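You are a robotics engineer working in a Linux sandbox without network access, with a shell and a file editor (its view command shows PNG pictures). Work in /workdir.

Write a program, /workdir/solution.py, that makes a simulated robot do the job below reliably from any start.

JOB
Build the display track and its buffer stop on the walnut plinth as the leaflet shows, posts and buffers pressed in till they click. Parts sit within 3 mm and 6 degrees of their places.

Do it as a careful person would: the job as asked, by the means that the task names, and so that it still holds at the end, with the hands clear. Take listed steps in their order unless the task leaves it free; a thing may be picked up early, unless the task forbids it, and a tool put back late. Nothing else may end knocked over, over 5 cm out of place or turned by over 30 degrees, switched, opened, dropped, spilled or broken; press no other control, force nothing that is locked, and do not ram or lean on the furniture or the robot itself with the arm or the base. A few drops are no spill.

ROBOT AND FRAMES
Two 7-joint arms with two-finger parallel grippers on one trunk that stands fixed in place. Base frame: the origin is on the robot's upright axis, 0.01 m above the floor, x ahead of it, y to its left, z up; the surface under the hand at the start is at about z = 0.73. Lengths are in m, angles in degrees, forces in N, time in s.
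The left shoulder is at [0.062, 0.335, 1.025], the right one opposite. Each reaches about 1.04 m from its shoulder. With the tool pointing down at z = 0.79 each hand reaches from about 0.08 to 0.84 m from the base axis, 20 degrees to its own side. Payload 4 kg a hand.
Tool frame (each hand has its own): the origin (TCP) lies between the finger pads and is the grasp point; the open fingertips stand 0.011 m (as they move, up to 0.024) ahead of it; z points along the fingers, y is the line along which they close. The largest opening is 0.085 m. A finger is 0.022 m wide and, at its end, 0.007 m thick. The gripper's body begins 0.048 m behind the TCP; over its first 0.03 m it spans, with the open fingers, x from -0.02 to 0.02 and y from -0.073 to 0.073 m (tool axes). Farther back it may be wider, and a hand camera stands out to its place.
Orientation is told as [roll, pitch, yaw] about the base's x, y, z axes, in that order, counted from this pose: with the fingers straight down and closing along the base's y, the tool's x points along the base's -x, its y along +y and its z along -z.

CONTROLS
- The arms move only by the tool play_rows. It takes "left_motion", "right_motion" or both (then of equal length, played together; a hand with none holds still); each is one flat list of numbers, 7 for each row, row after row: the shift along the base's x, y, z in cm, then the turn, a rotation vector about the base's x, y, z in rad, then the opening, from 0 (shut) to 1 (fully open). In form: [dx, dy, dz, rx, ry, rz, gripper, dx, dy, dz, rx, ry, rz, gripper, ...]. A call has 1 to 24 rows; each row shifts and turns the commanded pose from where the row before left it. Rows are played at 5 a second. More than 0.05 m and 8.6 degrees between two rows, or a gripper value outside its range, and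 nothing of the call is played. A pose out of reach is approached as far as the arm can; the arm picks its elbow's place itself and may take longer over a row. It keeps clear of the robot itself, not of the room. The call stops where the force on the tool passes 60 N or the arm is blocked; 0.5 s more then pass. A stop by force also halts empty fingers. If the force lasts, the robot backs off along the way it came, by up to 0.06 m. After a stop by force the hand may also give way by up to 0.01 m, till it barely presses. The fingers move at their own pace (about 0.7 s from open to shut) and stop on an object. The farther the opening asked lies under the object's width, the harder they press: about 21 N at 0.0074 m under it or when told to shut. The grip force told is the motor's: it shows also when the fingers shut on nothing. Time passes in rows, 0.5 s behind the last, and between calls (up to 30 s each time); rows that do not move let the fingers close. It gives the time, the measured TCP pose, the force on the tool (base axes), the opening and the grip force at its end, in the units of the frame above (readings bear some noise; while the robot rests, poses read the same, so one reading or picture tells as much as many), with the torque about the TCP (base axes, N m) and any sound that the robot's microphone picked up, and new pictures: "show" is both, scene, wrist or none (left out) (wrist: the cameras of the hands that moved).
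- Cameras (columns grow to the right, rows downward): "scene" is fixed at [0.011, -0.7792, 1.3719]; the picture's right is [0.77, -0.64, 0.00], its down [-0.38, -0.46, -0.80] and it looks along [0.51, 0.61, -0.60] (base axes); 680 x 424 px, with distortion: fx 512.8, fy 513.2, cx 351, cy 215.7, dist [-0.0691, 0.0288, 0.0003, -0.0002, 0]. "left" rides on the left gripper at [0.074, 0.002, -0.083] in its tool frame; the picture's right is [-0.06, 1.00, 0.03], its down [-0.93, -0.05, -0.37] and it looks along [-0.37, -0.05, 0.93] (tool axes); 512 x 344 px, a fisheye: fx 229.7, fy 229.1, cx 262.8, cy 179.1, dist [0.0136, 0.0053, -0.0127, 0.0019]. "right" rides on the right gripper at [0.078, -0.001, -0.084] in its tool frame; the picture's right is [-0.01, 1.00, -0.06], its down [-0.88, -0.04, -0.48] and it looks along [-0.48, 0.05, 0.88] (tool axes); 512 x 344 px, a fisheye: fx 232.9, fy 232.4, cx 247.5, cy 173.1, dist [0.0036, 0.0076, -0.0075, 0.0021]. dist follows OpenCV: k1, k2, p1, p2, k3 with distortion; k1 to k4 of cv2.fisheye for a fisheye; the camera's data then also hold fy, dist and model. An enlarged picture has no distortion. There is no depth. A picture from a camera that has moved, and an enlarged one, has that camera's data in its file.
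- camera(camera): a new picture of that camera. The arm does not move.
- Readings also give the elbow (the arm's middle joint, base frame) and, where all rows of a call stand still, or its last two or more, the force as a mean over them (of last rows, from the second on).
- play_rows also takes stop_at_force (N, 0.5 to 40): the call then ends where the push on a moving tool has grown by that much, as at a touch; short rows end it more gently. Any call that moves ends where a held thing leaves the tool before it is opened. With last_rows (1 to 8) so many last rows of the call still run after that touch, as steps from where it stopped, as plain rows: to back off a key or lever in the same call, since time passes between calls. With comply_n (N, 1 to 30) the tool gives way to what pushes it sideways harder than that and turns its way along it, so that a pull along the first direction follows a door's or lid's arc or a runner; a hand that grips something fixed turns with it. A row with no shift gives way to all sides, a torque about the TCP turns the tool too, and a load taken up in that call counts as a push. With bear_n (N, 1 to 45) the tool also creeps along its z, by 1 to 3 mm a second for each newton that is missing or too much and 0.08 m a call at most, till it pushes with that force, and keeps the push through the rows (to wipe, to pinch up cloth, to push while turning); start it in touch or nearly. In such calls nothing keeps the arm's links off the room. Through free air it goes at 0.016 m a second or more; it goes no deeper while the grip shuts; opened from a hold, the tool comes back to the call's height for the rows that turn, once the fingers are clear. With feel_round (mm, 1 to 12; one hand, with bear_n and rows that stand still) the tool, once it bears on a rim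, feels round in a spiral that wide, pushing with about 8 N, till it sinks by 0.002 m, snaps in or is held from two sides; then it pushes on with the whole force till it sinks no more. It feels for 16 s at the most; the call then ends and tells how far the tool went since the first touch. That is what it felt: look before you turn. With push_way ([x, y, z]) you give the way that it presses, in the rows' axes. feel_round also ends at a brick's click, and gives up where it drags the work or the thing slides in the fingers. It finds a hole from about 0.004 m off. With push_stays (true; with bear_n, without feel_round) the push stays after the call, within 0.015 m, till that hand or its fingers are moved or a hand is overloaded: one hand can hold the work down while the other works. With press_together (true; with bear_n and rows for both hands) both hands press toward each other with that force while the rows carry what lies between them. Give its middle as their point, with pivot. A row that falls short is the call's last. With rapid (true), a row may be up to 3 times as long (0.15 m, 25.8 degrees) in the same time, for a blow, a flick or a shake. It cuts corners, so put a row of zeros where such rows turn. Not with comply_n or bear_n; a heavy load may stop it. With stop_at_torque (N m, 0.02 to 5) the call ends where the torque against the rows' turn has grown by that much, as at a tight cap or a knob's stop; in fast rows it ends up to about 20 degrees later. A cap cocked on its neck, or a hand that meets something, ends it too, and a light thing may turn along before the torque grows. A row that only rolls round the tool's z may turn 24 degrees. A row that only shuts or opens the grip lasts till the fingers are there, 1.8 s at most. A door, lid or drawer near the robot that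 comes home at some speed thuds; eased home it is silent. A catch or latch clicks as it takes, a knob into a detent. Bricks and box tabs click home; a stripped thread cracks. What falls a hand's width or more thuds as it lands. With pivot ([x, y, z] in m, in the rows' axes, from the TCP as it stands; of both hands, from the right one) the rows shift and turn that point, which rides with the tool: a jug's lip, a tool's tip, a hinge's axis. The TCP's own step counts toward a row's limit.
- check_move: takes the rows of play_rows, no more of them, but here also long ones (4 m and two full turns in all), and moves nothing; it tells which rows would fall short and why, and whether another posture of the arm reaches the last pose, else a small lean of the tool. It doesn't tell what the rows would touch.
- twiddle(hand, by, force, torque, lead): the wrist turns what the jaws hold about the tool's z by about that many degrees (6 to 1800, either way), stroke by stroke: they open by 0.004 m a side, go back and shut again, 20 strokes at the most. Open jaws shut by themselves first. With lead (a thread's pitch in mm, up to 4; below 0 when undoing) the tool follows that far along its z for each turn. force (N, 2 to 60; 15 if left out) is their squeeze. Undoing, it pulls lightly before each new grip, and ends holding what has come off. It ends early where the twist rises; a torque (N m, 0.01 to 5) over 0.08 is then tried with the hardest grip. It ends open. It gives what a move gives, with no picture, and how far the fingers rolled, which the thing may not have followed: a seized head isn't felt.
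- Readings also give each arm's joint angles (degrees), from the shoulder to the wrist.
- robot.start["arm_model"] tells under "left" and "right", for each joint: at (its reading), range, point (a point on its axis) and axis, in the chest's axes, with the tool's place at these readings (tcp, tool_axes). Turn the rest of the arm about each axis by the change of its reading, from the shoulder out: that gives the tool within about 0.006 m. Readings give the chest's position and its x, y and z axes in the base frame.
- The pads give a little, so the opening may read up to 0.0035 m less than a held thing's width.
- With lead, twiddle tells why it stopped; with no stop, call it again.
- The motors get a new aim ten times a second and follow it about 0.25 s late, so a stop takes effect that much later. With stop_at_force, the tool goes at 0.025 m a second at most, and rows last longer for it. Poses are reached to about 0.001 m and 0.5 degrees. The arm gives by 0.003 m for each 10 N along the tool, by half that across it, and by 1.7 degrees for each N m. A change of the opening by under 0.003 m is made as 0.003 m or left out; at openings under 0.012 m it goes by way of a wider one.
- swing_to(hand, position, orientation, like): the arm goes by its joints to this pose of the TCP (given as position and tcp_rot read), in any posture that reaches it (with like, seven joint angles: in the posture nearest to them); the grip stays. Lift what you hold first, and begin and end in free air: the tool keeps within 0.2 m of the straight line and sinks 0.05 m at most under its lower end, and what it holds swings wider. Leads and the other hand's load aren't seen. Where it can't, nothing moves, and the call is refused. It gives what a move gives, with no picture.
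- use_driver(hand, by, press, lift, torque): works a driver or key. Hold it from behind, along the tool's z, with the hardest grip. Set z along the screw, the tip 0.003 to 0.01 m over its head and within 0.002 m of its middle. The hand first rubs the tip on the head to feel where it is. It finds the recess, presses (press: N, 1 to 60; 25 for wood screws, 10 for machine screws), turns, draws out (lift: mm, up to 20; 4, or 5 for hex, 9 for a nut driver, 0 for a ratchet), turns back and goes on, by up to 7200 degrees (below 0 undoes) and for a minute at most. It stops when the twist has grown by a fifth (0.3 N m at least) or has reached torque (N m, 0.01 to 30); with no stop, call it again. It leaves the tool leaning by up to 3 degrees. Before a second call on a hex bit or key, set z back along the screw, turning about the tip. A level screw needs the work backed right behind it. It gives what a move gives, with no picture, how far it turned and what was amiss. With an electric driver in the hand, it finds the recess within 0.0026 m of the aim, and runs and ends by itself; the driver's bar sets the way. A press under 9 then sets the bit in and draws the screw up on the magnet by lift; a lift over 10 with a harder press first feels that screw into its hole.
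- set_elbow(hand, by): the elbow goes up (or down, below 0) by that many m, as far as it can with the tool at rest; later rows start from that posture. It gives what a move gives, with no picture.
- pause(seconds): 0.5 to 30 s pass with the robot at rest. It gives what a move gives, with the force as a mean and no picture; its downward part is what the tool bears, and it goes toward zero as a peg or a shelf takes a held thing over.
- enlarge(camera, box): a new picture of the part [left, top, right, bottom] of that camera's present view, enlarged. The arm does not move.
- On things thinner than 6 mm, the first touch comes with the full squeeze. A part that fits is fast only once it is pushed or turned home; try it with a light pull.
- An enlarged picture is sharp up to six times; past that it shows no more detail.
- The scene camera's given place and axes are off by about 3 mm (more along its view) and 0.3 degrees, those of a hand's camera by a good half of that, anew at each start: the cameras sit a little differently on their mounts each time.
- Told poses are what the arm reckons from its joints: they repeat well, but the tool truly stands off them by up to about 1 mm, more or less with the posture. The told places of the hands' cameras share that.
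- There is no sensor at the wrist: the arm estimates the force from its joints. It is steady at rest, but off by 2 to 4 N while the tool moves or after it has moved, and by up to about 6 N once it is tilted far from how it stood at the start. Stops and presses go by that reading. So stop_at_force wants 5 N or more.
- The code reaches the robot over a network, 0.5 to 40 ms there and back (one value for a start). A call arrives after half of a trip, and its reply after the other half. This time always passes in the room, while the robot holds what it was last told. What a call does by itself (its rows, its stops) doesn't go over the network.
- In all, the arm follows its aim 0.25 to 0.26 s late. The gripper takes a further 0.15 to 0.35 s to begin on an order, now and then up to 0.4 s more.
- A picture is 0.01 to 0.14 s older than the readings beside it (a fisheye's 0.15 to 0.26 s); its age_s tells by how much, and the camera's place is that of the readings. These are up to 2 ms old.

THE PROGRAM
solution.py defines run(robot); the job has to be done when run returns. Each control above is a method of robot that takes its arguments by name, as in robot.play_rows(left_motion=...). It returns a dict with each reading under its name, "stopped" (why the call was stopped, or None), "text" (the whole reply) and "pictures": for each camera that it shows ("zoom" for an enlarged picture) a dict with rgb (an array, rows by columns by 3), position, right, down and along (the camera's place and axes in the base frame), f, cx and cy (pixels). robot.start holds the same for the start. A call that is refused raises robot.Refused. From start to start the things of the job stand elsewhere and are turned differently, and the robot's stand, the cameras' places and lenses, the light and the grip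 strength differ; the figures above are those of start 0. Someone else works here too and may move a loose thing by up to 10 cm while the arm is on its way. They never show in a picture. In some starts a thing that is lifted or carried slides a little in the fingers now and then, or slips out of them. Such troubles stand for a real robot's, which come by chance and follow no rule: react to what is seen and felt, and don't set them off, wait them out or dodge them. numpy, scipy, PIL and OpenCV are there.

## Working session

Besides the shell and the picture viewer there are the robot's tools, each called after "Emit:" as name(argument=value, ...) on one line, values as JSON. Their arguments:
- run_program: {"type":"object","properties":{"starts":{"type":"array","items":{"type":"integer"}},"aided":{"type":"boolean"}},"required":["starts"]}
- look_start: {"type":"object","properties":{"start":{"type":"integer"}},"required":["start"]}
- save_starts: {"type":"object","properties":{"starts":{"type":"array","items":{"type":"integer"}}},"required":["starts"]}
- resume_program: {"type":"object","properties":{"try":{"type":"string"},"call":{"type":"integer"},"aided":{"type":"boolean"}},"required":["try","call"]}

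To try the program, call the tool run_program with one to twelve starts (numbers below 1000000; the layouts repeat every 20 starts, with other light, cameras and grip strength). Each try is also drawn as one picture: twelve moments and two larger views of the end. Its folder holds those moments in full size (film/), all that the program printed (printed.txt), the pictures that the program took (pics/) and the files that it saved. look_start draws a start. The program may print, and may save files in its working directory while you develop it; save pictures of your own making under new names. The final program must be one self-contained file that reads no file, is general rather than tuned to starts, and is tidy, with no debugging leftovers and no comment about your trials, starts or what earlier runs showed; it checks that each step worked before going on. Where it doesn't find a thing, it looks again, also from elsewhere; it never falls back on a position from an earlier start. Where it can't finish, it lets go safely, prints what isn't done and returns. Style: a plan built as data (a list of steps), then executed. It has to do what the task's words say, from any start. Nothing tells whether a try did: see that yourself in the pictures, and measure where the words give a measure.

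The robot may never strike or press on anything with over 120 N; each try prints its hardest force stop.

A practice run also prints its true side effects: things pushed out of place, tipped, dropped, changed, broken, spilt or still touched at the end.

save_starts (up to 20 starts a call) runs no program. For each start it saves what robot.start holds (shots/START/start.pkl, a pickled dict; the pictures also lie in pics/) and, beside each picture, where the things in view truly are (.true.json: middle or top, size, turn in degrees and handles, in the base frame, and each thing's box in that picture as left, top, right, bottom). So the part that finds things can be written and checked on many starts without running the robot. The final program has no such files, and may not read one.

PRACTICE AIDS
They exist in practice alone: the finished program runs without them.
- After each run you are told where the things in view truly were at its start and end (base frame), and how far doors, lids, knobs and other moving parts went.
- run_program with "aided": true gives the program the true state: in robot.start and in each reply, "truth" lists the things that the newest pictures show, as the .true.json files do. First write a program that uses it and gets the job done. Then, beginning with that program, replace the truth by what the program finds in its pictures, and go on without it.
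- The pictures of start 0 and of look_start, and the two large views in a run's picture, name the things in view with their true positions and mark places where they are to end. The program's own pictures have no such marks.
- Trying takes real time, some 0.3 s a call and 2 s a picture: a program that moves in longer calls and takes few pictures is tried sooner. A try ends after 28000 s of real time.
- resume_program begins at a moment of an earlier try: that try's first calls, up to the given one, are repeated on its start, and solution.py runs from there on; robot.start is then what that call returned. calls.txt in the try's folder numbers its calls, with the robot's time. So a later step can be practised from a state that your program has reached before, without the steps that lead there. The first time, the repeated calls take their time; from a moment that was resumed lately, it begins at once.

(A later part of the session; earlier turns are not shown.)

```bash
cd /workdir && sed -n 280,335p src/50_planner.py; sed -n 1,232p src/70_builder.py
```

```text
        first, second = np.array([pick.grasp.tool for _, pick in picks]), np.array([put.grasp.tool for put in puts])
        cosines = first[:, :3, 2] @ second[:, :3, 2].T
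        fitting = np.argwhere((cosines < 0.57) & (cosines > -0.88) & (cdist(first[:, :3, 3], second[:, :3, 3]) > 40 * MM))
        pairs = sorted(Transfer(*picks[i], puts[j]) for i, j in fitting if picks[i][1].arm is not puts[j].arm)
        pairs = list(itertools.islice((pair for pair in thinned(pairs, 8000) if leave_room(pair.pick, pair.put)), 16))
        spots = [self.bench.spot(0.15, -self.bench.plinth.place[1]), *self.bench.free_spots(self.parts[0])[:2]]
        places = [spot + height * Z for spot in spots for height in (0.075, 0.1)] + [spot + 0.15 * Z for spot in spots]
        for place, pair in itertools.product(places, pairs):
            pair.meeting = meeting(self.room, pair.part, pair.pick, pair.put, place)
            if pair.meeting is not None:
                return pair
        return None

    def by_stopover(self, picks):
        """Sets a part down where it can go straight on to its seat or, failing that, where it lies free."""
        if not picks:
            return None
        part = min(picks, key=lambda option: option[1].cost)[0]
        picks = {arm: {pick.grasp: pick for other, pick in picks if other is part and pick.arm is arm} for arm in self.arms}
        room, fallback = self.bench.room(but=part), None
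        for spot, up, yaw in itertools.product(self.bench.free_spots(part), KINDS[part.kind].ups, range(0, 360, 45)):
            pose = frame(spot + 6 * MM * Z) @ turn(Z, yaw) @ resting(part.shape, up)
            if room.gap_to(apply(pose, part.shape.skin(4 * MM))) < 5 * MM:
                continue
            transfers = [Transfer(part, picks[arm][grasp], put, stopover=pose) for arm in self.arms
                         for grasp, put in self.holds(arm, room, pose, picks[arm], PICK_SLACKS[:1]).items()]
            if transfers and any(self.holds(arm, room, shifted(pose, -6 * MM * Z), puts, PICK_SLACKS[:1])
                                 for arm, puts in self.puts.items()):
                return min(transfers)
            fallback = fallback or min(transfers, default=None)
        return fallback if fallback and apart(fallback.stopover, part.pose)[0] > 40 * MM else None


def plan_transfer(bench, arms, parts, seat, helpers):
    """The transfer of one of the parts towards the seat, with as little lean and roll as will do; or None."""
    plans = (TransferPlanner(bench, arms, parts, seat, helpers, *limits).best() for limits in LEANS_AND_ROLLS)
    return next(filter(None, plans), None)


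def plan_drag(bench, part):
    """A short level shift that brings a hemmed-in part to where a hand has room over it."""
    room, skin = Room(bench.things(but=part)), apply(part.pose, part.shape.skin(4 * MM))
    funnel = part.middle + Shape().lathe([(22, 0), (45, 40), (75, 85)]).corners
    options = []
    for yaw in heading(part.pose[:3, 0]) + np.arange(0, 360, 15):
        for length in np.arange(5, 300, 5) * MM:
            shift = length * turn(Z, yaw)[:3, 0]
            if room.gap_to(skin + shift + 2 * MM * Z, 0, -2 * MM) < -2 * MM:
                break
            brink = max(0, bench.table.distance(part.middle + shift - 0.1 * Z) + 60 * MM)
            away = max(0, np.linalg.norm((part.middle + shift)[:2] - (0.45, 0)) - 0.25)
            crowding = -room.gap_to(funnel + shift, 0, -1)
            options.append((50 * (brink + crowding) + 3 * away + abs(length - 30 * MM), shift))
    return cheapest(options, f"the {part.kind} is wedged")[0]


# --------------------------------------------------------------------------
# Handling parts
# --------------------------------------------------------------------------

def refit(thing, views, doubts, others=(), axes=np.eye(3)):
    """The thing, expected about there, fitted with ever wider doubts until it sits well on its edges; or None."""
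    best, bar = None, FAIR_FIT
    for doubt in doubts:
        seen, score = fit(thing, views, doubt, others, axes)
        if score > bar:
            best, bar = seen, score
        if bar > CLEAR_FIT:
            break
        bar += 0.05
    return best


class Handler(Scout):
    """Picks parts up, passes them from hand to hand and sets them down."""

    def approach(self, hold, tool):
        """Brings the hold's arm to its stand-off from the tool pose, with the other one out of the way; gives the arm."""
        self.park(self.other(hold.arm))
        hold.arm.set_jaws(hold.opening)
        self.travel(hold.arm, backed(tool))
        return hold.arm

    def close_on(self, arm, tool, width, doubt=3.5 * MM):
        """Reaches to the pose from its stand-off and shuts the jaws on something of that width."""
        opening = arm.jaws
        arm.move(backed(tool, 30 * MM), rest=1)
        if not arm.nudge(tool, stop_at_force=8, rest=0):
            arm.nudge(tool, stride=3 * MM, stop_at_force=8, rest=0)
        if apart(arm.pose, tool)[0] < 3 * MM:
            arm.set_jaws(0)
            if abs(arm.width - width) < doubt:
                return
        arm.snags.append(tool)
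        self.let_go(arm, opening)
        raise Setback("the fingers did not get hold of the part")

    def let_go(self, arm, opening):
        arm.load = arm.dropped = None
        arm.set_jaws(opening)
        arm.move(backed(arm.aim), stride=12 * MM)

    def pick(self, part, hold):
        """Lifts the part; tells whether it did, or only found it shifted."""
        arm = self.approach(hold, hold.tool(part.pose))
        view = arm.look(around(part.corners, 8 * MM))
        seen = refit(part, [view], [spread(np.array([2, 2, 1]), 1.5), spread(5, 6)], self.bench.things(but=part))
        if seen is None:
            self.bench.lose(part)
            return False
        shift, degrees = apart(part.pose, seen.pose)
        part.pose = seen.pose
        if shift > 4 * MM or degrees > 6:
            return False
        self.close_on(arm, hold.tool(part.pose), hold.grasp.width)
        self.bench.loose.remove(part)
        arm.load = part.at(inverse(arm.pose) @ part.pose @ hold.spin)
        arm.move(shifted(arm.aim, 12 * MM * Z), shifted(arm.aim, STAND_OFF * Z), stride=10 * MM, rest=0)
        return True

    def see_load(self, arm, views=()):
        """Measures how the load sits between the pads."""
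        views = views or [arm.look(around(arm.carried(arm.pose)[0].corners, 8 * MM))]
        pose, doubt = arm.pose, spread if KINDS[arm.load.kind].round else sliding
        part = refit(arm.carried(pose)[0], views, [doubt(1, 2), doubt(4, 5), doubt(6, 15)],
                     self.bench.things(), pose[:3, [2, 0, 1]])
        if part is None:
            arm.play([np.zeros(6)])
            raise Setback(f"the {arm.load.kind} sits askew in the fingers")
        arm.load = part.at(inverse(pose) @ part.pose)

    def hand_over(self, transfer):
        giver, taker, grasp = transfer.pick.arm, transfer.put.arm, transfer.put.grasp
        taker.set_jaws(grasp.width + 16 * MM)
        self.travel(giver, transfer.meeting @ inverse(giver.load.pose))
        self.travel(taker, backed(transfer.meeting @ grasp.tool))
        self.see_load(giver)
        part = giver.carried(giver.pose)[0]
        part = refit(part, [taker.look(part.corners)], [spread(1.5, 1.5)], giver.body(giver.pose, giver.width)) or part
        self.close_on(taker, part.pose @ grasp.tool, grasp.width)
        taker.load = part.at(inverse(taker.pose) @ part.pose)
        self.let_go(giver, giver.width + 12 * MM)
        self.park(giver)

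    def set_down(self, arm, pose):
        """Lowers the load to about that pose, until it touches the table, and lets go."""
        tool = pose @ inverse(arm.load.pose)
        self.travel(arm, shifted(tool, STAND_OFF * Z))
        arm.nudge(shifted(tool, -10 * MM * Z), stride=3 * MM, stop_at_force=6, rest=0)
        self.bench.lose(arm.carried(arm.pose)[0])
        self.let_go(arm, arm.width + 14 * MM)

    def unload(self, arm):
        """Sets the load down at a free spot, whichever way up it is held."""
        part, room, options = arm.carried(arm.pose)[0], self.bench.room(), []
        for (rank, spot), yaw in itertools.product(enumerate(self.bench.free_spots(part)), range(-150, 181, 30)):
            shift = spot - np.r_[part.middle[:2], part.corners[:, 2].min()]
            tool = shifted(turned(arm.pose, Z, yaw, part.middle), shift)
            if room.gap(arm, shifted(tool, 8 * MM * Z), arm.width + 14 * MM, arm.load) > 2 * MM:
                options.append((20 * rank + 0.1 * abs(yaw) + strain(arm, [tool, backed(tool)]), tool @ arm.load.pose))
        self.park(self.other(arm))
        self.set_down(arm, *cheapest(options, f"there is no room for the {part.kind}"))

    def poke(self, point):
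        """Touches a point from above with the shut fingertips of one of the arms; gives that arm."""
        arm, tool = plan_poke(self.arms, self.bench.room(), point)
        self.park(self.other(arm))
        arm.set_jaws(0)
        self.travel(arm, shifted(tool, 25 * MM * Z))
        arm.nudge(shifted(tool, 15 * MM * Z), rest=1)
        arm.move(shifted(arm.aim, -30 * MM * Z), stride=2 * MM, stop_at_force=6, rest=0)
        if abs(step_between(tool, arm.pose)[2]) > 5 * MM:
            arm.move(shifted(arm.aim, STAND_OFF * Z))
            raise Setback("the fingertips did not meet the part")
        return arm

    def pin(self, part, shift):
        """Slides a flat part along with the fingertips on its top."""
        skin = apply(part.pose, part.shape.skin(2 * MM))
        aside = np.linalg.norm((skin - part.middle - 4 * MM * unit(shift))[:, :2], axis=1)
        arm = self.poke(skin[np.argmax(skin[:, 2] - 0.5 * aside)])
        arm.move(shifted(arm.aim, -1.5 * MM * Z), shifted(arm.aim, shift - 1.5 * MM * Z), stride=4 * MM, stop_at_force=18)
        arm.move(shifted(arm.aim, STAND_OFF * Z))

    def scoop(self, part, shift):
        """Slides a round part along between the jaws."""
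        hold, tool = plan_scoop(self.bench, self.arms, part)
        arm = self.approach(hold, tool)
        self.close_on(arm, tool, 0.7 * hold.grasp.width, 0.5 * hold.grasp.width)
        arm.move(shifted(arm.aim, shift + MM * Z), stride=6 * MM, stop_at_force=12)
        self.let_go(arm, hold.opening)

    def drag(self, part):
        """Slides a part that cannot be taken properly into the open."""
        try:
            (self.scoop if KINDS[part.kind].round else self.pin)(part, plan_drag(self.bench, part))
        finally:
            self.bench.lose(part)

    def fetch(self, kind, seat, helpers):
        """Gets a part into a hand, held so that it can go into the seat; gives that hold."""
        bench = self.bench
        for _ in range(6):
            parts = self.find_parts(kind)
            strays = [part for part in parts if bench.plinth.distance(part.corners - 15 * MM * Z).min() < 0]
            parts = strays[:1] or parts
            transfer = plan_transfer(bench, self.arms, parts, seat, helpers)
            plan_note(transfer, parts, seat)
            if transfer is None:
                self.drag(parts[0])
            elif self.pick(transfer.part, transfer.pick):
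                if transfer.meeting is not None:
                    self.hand_over(transfer)
                if transfer.stopover is None:
                    return transfer.put
                self.see_load(transfer.put.arm)
                self.set_down(transfer.put.arm, transfer.stopover @ transfer.put.spin)
        raise Setback(f"no {kind} could be taken the right way")

    def free_hands(self):
        """Brings both hands up and empties them."""
        for arm in self.arms:
            with suppress(Setback):
                arm.play([np.zeros(6)])
            if arm.dropped:
                self.bench.lose(arm.dropped)
                arm.dropped = None
                arm.set_jaws(arm.width + 12 * MM)
            if self.room_for(arm).gap(arm, arm.pose, arm.width, arm.load) < 15 * MM:
                arm.move(shifted(arm.aim, STAND_OFF * Z), stride=10 * MM)
        for arm in self.arms:
            if arm.load:
                self.unload(arm)


# --------------------------------------------------------------------------
# Building
# --------------------------------------------------------------------------

TRIES = 8
TOLERANCE = 2.3 * MM
WIGGLES = (0, 1.3 * MM, 2.4 * MM)
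FEELS = np.array(2 * [(0, 0.4), (0, 1.3), (0, -0.5), (1, 0.4), (-1, 0.4), (0, 2.2), (0, -1.4)]) * MM
DRIVES = [(12, 0.6, np.inf), (21, 1.3, 3.6), (26, 1.3, 0)]
CHAMFER = 1.3 * MM
DROOP = 2 * MM
FIRM = 40


class Insertion:
    """An arm's load on its way into a step's seat. Lengths count along that way, short of the seat."""

    def __init__(self, bench, step, hold):
        self.bench, self.step, self.arm, self.spin = bench, step, hold.arm, hold.spin
        self.depth = step.depth * MM * bench.scale

    @property
    def way(self):
        return self.bench.way(self.step)

    @property
    def sideways(self):
        return self.bench.plinth.pose[:3, 1]

    @property
    def short(self):
        return step_between(self.arm.pose, self.tool(0))[:3] @ self.way

    @property
    def sunk(self):
        return self.depth - self.short

    def tool(self, short):
        return shifted(self.bench.seat(self.step) @ self.spin @ inverse(self.arm.load.pose), -short * self.way)

    def line_up(self, offset=0):
        for short in self.depth + np.array([4, 2]) * MM:
            self.arm.nudge(shifted(self.tool(short), offset), self.bench.seated(self.step, short).place, rest=1)
            note("lined", short * 1000, step_between(self.tool(0) @ self.arm.load.pose, self.arm.pose @ self.arm.load.pose) * 1000)

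    def go_to(self, short, stride, **options):
        self.arm.move(shifted(self.arm.aim, (self.short - short) * self.way), stride=stride, rest=0, **options)
        note("missing", self.short * 1000)

    def wiggle(self, radius, lean):
        """Leans that far along the way and spirals across it, so that the load finds its seat.

        A part that is half in already is only moved from side to side.
```

```bash
cd /workdir && cat dev/trace.py | head -90; grep -n "" runs/057_start129/trace.txt | awk -F: '{print}' | grep -n -i "swing_to was refused" | head
```

```text
import pickle,time,traceback,os
np.set_printoptions(precision=2,suppress=True,linewidth=200)
_L=open('trace.txt','w'); _N=[0,0]
import builtins
def note(*a): builtins.print(*a,file=_L,flush=True)
def ps(T): return f"{T[:3,3]*1000} {Rotation.from_matrix(T[:3,:3]).as_euler('xyz',degrees=True)}"
class Spy:
    def __init__(s,r): s._r=r; s.start=r.start; s.Refused=r.Refused; s.truth=r.start.get('truth')
    def __getattr__(s,n):
        def f(**k):
            r=getattr(s._r,n)(**k); _N[0]+=1
            if r.get('truth'): s.truth=r['truth']
            if n in('play_rows','swing_to','pause'):
                for h in HANDS:
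                    if h+'_motion' in k or k.get('hand')==h:
                        m=np.array(k.get(h+'_motion',[0]*7)).reshape(-1,7); o={a:b for a,b in k.items() if 'motion' not in a and n=='play_rows'}
                        extra=[l for l in r['text'].split('\n') if l.strip() and not l.startswith(('left_','right_','chest','time_s')) and 'joints allow' not in l]
                        note(f"  #{_N[0]} t{r['time_s']:.0f} {h[0]} n{len(m)} d{m[:,:3].sum(0)*10} {o or ''} -> {np.array(r[h+'_position'])*1000} F{np.array(r[h+'_contact_force'])} w{r[h+'_gripper_width']*1000:.1f} g{r[h+'_grip_force']} J7 {r[h+'_joint angles'][6]} | {' '.join(extra).replace('the force on the tool changed by as much as was asked; the commanded pose now lies on the row','FORCE')[:330]}")
            elif n=='check_move' and 'fall short' in r['text']: note('  check:',r['text'][:300])
            return r
        return f
def draw(things,v,others=(),label=''):
    im=v.picture['rgb'][:,:,::-1].copy()
    for t in things:
        p=probe(t,v,1.2*MM,[o for o in others if o is not t])
        if not len(p.points): continue
        w=p.match(np.zeros(len(p.points)),.3*MM)[1]
        for u,a in zip(v.project(p.points),w):
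            cv2.circle(im,tuple(int(c*16) for c in u),12,(0,int(255*min(1,2*a)),int(255*min(1,2-2*a))) if a>.25 else (255,0,255),-1,cv2.LINE_AA,4)
    cv2.putText(im,label,(3,14),0,.5,(0,0,0),3); cv2.putText(im,label,(3,14),0,.5,(0,255,255),1)
    return im
_fit=fit
def fit(thing,views,doubt,others=(),axes=np.eye(3)):
    t,sc=_fit(thing,views,doubt,others,axes)
    if not QUIET[0]:
        _N[1]+=1; d=step_between(thing.pose,t.pose)
        note(f"  fit{_N[1]} {thing.kind} {sc:.2f} moved {d[:3]*1000} {np.degrees(d[3:])}")
        cv2.imwrite(f'f{_N[1]:03d}.jpg',draw([t],views[-1],others,f'{_N[1]} {thing.kind} {sc:.2f}'),[1,92])
    return t,sc
QUIET=[False]
656:656:PRINT buffer 2: swing_to was refused: it found no way there; nothing moved
```

```bash
cd /workdir && sed -n 618,668p runs/057_start129/trace.txt | cut -c1-330; grep -n "def travel" -A42 src/65_scout.py
```

```text
  fit134 work 0.67 moved [ 0.07  1.6  -0.92] [-0.16  0.21  0.01]
  fit135 beam 0.84 moved [0.29 0.12 0.21] [ 0.45 -0.04 -0.22]
  fit136 beam 0.84 moved [0.32 0.06 0.37] [ 0.72 -0.18 -0.3 ]
  fit137 beam 0.83 moved [ 0.35 -0.15 -1.28] [ 0.56 -0.34 -0.37]
  fit138 beam 0.84 moved [ 0.32  0.   -1.53] [ 0.74 -0.25 -0.34]
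  fit139 beam 0.75 moved [ 0.44 -0.46 -2.69] [ 0.68 -0.68 -0.55]
  fit140 beam 0.84 moved [ 0.33 -0.06 -3.42] [ 0.77 -0.33 -0.38]
  fit141 beam 0.34 moved [ 0.05 -1.95 -1.95] [ 1.12 -0.02 -0.1 ]
  fit142 beam 0.83 moved [ 0.34 -0.12 -5.31] [ 0.8  -0.41 -0.43]
  fit143 beam 0.13 moved [ 0.05 -0.71 -1.28] [ 0.16 -0.22 -1.01]
  fit144 beam 0.81 moved [ 0.34 -0.18 -7.22] [ 0.81 -0.47 -0.46]
seen beam [0.32 0.05 0.38] [ 0.71 -0.19 -0.3 ] short 0.4 off 0.7
STEP buffer 2 call 474 state 13 cpu 62 missing {}
PLAN buffer at [ 599.37 -497.86  748.93] up [ 0.98 -0.    0.19] right lean 4 c2 -> right lean 4 c3  STOP [418.87  47.13 754.18] [  0.   -78.69   0.  ]
  #475 t639 r n5 d[0. 0. 0.]  -> [ 595.8 -237.4  884.3] F[ 0.3  0.1 -1.7] w34.0 g0.1 J7 -122.8 | stops so far: 1, the hardest at 60 N
  #477 t643 r n19 d[  15.83 -253.03  -70.93]  -> [ 610.9 -491.1  812.5] F[ 1.1 -1.2  0. ] w34.0 g0.2 J7 11.1 | stops so far: 1, the hardest at 60 N
  fit145 buffer 0.57 moved [ 0.52 -0.12 -0.76] [-0.1   0.18 -0.05]
  fit146 buffer 0.57 moved [ 0.39 -0.2  -0.97] [-0.12  0.21 -0.04]
  #479 t644 r n2 d[ -0.19  -0.57 -15.79]  -> [ 610.2 -491.8  797.2] F[ 0.8 -0.7 -1.2] w34.0 g0.1 J7 10.4 | stops so far: 1, the hardest at 60 N
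  #480 t646 r n1 d[ -0.6   -0.31 -29.54] {'stop_at_force': 8} -> [ 610.5 -492.1  767.2] F[ 0.1 -0.2 -1.1] w34.0 g0.0 J7 9.4 | stops so far: 1, the hardest at 60 N
  #481 t648 r n5 d[0. 0. 0.]  -> [ 610.5 -492.1  767.2] F[ 0.  -0.2 -1.2] w19.6 g74.8 J7 9.4 | stops so far: 1, the hardest at 60 N
  #482 t650 r n6 d[ 0.  0. 45.]  -> [ 610.1 -492.   812.5] F[-0.2 -1.  -1. ] w19.6 g74.1 J7 11.3 | stops so far: 1, the hardest at 60 N
  #483 t651 r n2 d[0. 0. 0.]  -> [ 610.1 -492.   812.4] F[-0.3 -1.1 -1. ] w19.6 g75.0 J7 11.3 | stops so far: 1, the hardest at 60 N
  fit147 buffer 0.54 moved [-0.51 -0.39 -0.31] [ 0.17 -0.19 -0.25]
  fit148 buffer 0.54 moved [-0.59 -0.44 -0.4 ] [ 0.18 -0.19 -0.29]
  fit149 buffer 0.51 moved [1.09 0.68 0.73] [ 3.27 -5.38 -0.09]
  check: right hand would fall short: row 19, 20, 21, 22, 23, 24 (row 19: joint 1 at its end (1 is at the shoulder); short by 0.033 m and 8.0 degrees; another posture of the arm reaches the last pose)
  check: right hand would fall short: row 18, 19, 20, 21, 22, 23, 24 (row 18: joint 1 at its end (1 is at the shoulder); short by 0.015 m and 4.0 degrees; another posture of the arm reaches the last pose)
  check: right hand would fall short: row 19, 20, 21, 22, 23, 24 (row 19: joint 1 at its end (1 is at the shoulder); short by 0.047 m and 12.0 degrees; another posture of the arm reaches the last pose)
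  check: right hand would fall short: row 18, 19, 20, 21, 22, 23, 24 (row 18: joint 1 at its end (1 is at the shoulder); short by 0.026 m and 6.0 degrees; another posture of the arm reaches the last pose)
  check: right hand would fall short: row 18, 19, 20, 21, 22, 23, 24 (row 18: joint 1 at its end (1 is at the shoulder); short by 0.023 m and 6.0 degrees; another posture of the arm reaches the last pose)
  check: right hand would fall short: row 17, 18, 19, 20, 21, 22, 23, 24 (row 17: joint 1, 7 at its end (1 is at the shoulder); short by 0.028 m and 10.0 degrees; another posture of the arm reaches the last pose)
  check: right hand would fall short: row 17, 18, 19, 20, 21, 22, 23, 24 (row 17: joint 1, 7 at its end (1 is at the shoulder); short by 0.037 m and 13.0 degrees; another posture of the arm reaches the last pose)
  check: right hand would fall short: row 17, 18, 19, 20, 21, 22, 23, 24 (row 17: joint 1, 7 at its end (1 is at the shoulder); short by 0.019 m and 7.0 degrees; another posture of the arm reaches the last pose)
  check: right hand would fall short: row 17, 18, 19, 20, 21, 22, 23, 24 (row 17: joint 1, 7 at its end (1 is at the shoulder); short by 0.036 m and 13.0 degrees; another posture of the arm reaches the last pose)
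  check: right hand would fall short: row 17, 18, 19, 20, 21, 22, 23, 24 (row 17: joint 1, 7 at its end (1 is at the shoulder); short by 0.031 m and 11.0 degrees; another posture of the arm reaches the last pose)
NO ROUTE right [ 610.1 -492.   812.4] [-179.7    4.    31.3] [401.98  47.42 819.39] [-179.76    3.74 -179.53]
  #496 t655 r n13 d[-210.1   192.    188.41]  -> [ 399.7 -299.   999.9] F[ 0.7  0.2 -1.6] w19.6 g74.5 J7 -13.5 | stops so far: 1, the hardest at 60 N
PRINT buffer 2: swing_to was refused: it found no way there; nothing moved
  #497 t655 l n1 d[0. 0. 0.]  -> [319.5 499.8 979.6] F[-0.9 -0.8  0.6] w27.2 g0.0 J7 -12.8 | stops so far: 1, the hardest at 60 N
  #498 t656 r n1 d[0. 0. 0.]  -> [ 399.9 -299.1  999.8] F[ 0.7  0.2 -1.5] w19.6 g74.5 J7 -13.5 | stops so far: 1, the hardest at 60 N
  check: right hand would fall short: row 9, 10, 11, 12 (row 9: joint 1 at its end (1 is at the shoulder); short by 0.011 m and 0.0 degrees; another posture of the arm reaches the last pose)
  check: right hand would fall short: row 9, 10, 11, 12 (row 9: joint 1 at its end (1 is at the shoulder); short by 0.01 m and 0.0 degrees; another posture of the arm reaches the last pose)
  check: right hand would fall short: row 12, 13, 14, 15 (row 12: joint 1 at its end (1 is at the shoulder); short by 0.012 m and 0.0 degrees; another posture of the arm reaches the last pose)
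  check: right hand would fall short: row 9, 10, 11, 15 (row 9: joint 1 at its end (1 is at the shoulder); short by 0.032 m and 0.0 degrees; another posture of the arm reaches the last pose)
  #504 t662 r n22 d[  25.41  352.52 -186.46]  -> [425.5  52.5 813.4] F[ 0.5  0.3 -0.5] w19.6 g74.5 J7 21.0 | stops so far: 1, the hardest at 60 N
  #505 t667 r n19 d[ -0.19   0.92 -55.06] {'stop_at_force': 6} -> [424.8  52.3 767.5] F[ 1.9 -1.4 -0.8] w19.6 g74.1 J7 22.9 | stops so far: 1, the hardest at 60 N stopped in row 19 (right hand): FORCE's line, as far along as the tool got
  #506 t669 r n4 d[0. 0. 0.]  -> [424.8  52.3 767.5] F[ 1.8 -1.2 -1. ] w33.6 g0.1 J7 22.9 | stops so far: 1, the hardest at 60 N
  #507 t670 r n6 d[ 2.8   1.43 44.89]  -> [428.4  53.9 812. ] F[ 0.1  0.  -0.3] w33.6 g0.1 J7 20.4 | stops so far: 1, the hardest at 60 N
  #509 t673 r n11 d[  76.75 -207.39  190.46]  -> [ 504.6 -153.1 1003.4] F[ 0.6  0.3 -0.4] w33.6 g0.0 J7 39.6 | stops so far: 1, the hardest at 60 N
  #510 t676 r n6 d[0. 0. 0.]  -> [ 504.3 -153.2 1002.7] F[ 0.6  0.2 -0.5] w85.3 g0.0 J7 39.7 | stops so far: 1, the hardest at 60 N
33:    def travel(self, arm, goal):
34-        """Brings the tool to the goal; where no route does, the arm takes a new posture high up first."""
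35-        if self.follow_route(arm, goal):
36-            return
37-        note("NO ROUTE", arm.hand, ps(arm.pose), ps(goal))
38-        high = frame((0.4, 0.3 * arm.side, self.bench.height + 0.26))
39-        waits = [frame(high[:3, 3], arm.aim[:3, :3]), *(high @ turn(Z, yaw * arm.side) @ FINGERS_DOWN for yaw in (0, 150))]
40-        if any(self.follow_route(arm, wait) for wait in waits):
41-            arm.swing(waits[-1])
42-            if self.follow_route(arm, goal):
43-                return
44-        arm.snags.append(goal)
45-        raise Setback(f"the {arm.hand} hand has no free way")
46-
47-    def berth(self, arm):
48-        return frame((0.32, 0.5 * arm.side, self.bench.height + 0.24)) @ turn(Z, 90 * arm.side) @ FINGERS_DOWN
49-
50-    def park(self, arm):
51-        """Takes the arm to its own side; the other one goes first if it is in the way."""
52-        if apart(arm.pose, self.berth(arm))[0] > 20 * MM and not self.follow_route(arm, self.berth(arm)):
53-            self.follow_route(self.other(arm), self.berth(self.other(arm)))
54-            self.travel(arm, self.berth(arm))
55-
56-    def go_look(self, target, offset):
57-        arm, tool = plan_vantage(self.arms, self.bench.room(), target, offset)
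58-        self.park(self.other(arm))
59-        self.travel(arm, tool)
60-        arm.set_jaws(FULL_OPENING)
61-        return arm
62-
63-    def look_from_aside(self, holder):
64-        """A picture of what one hand holds, taken by the other from across the pads."""
65-        arm, part = self.other(holder), holder.carried(holder.pose)[0]
66-        across = holder.pose[:3, 1] * np.sign(holder.pose[:3, 1] @ (-1, arm.side, 0))
67-        _, tool = plan_vantage([arm], self.room_for(arm), part.middle, 0.23 * across + (0, 0.08 * arm.side, 0.15))
68-        if apart(arm.pose, tool)[0] > 40 * MM:
69-            self.travel(arm, tool)
70-            arm.set_jaws(FULL_OPENING)
71-        view = arm.look(around(part.corners, 45 * MM))
72-        view.riders += holder.body(holder.pose, holder.width)
73-        work = self.bench.work()
74-        seen, score = fit(work, [view], spread(1.5, 0.3), [part])
75-        if score > FAIR_FIT:
```

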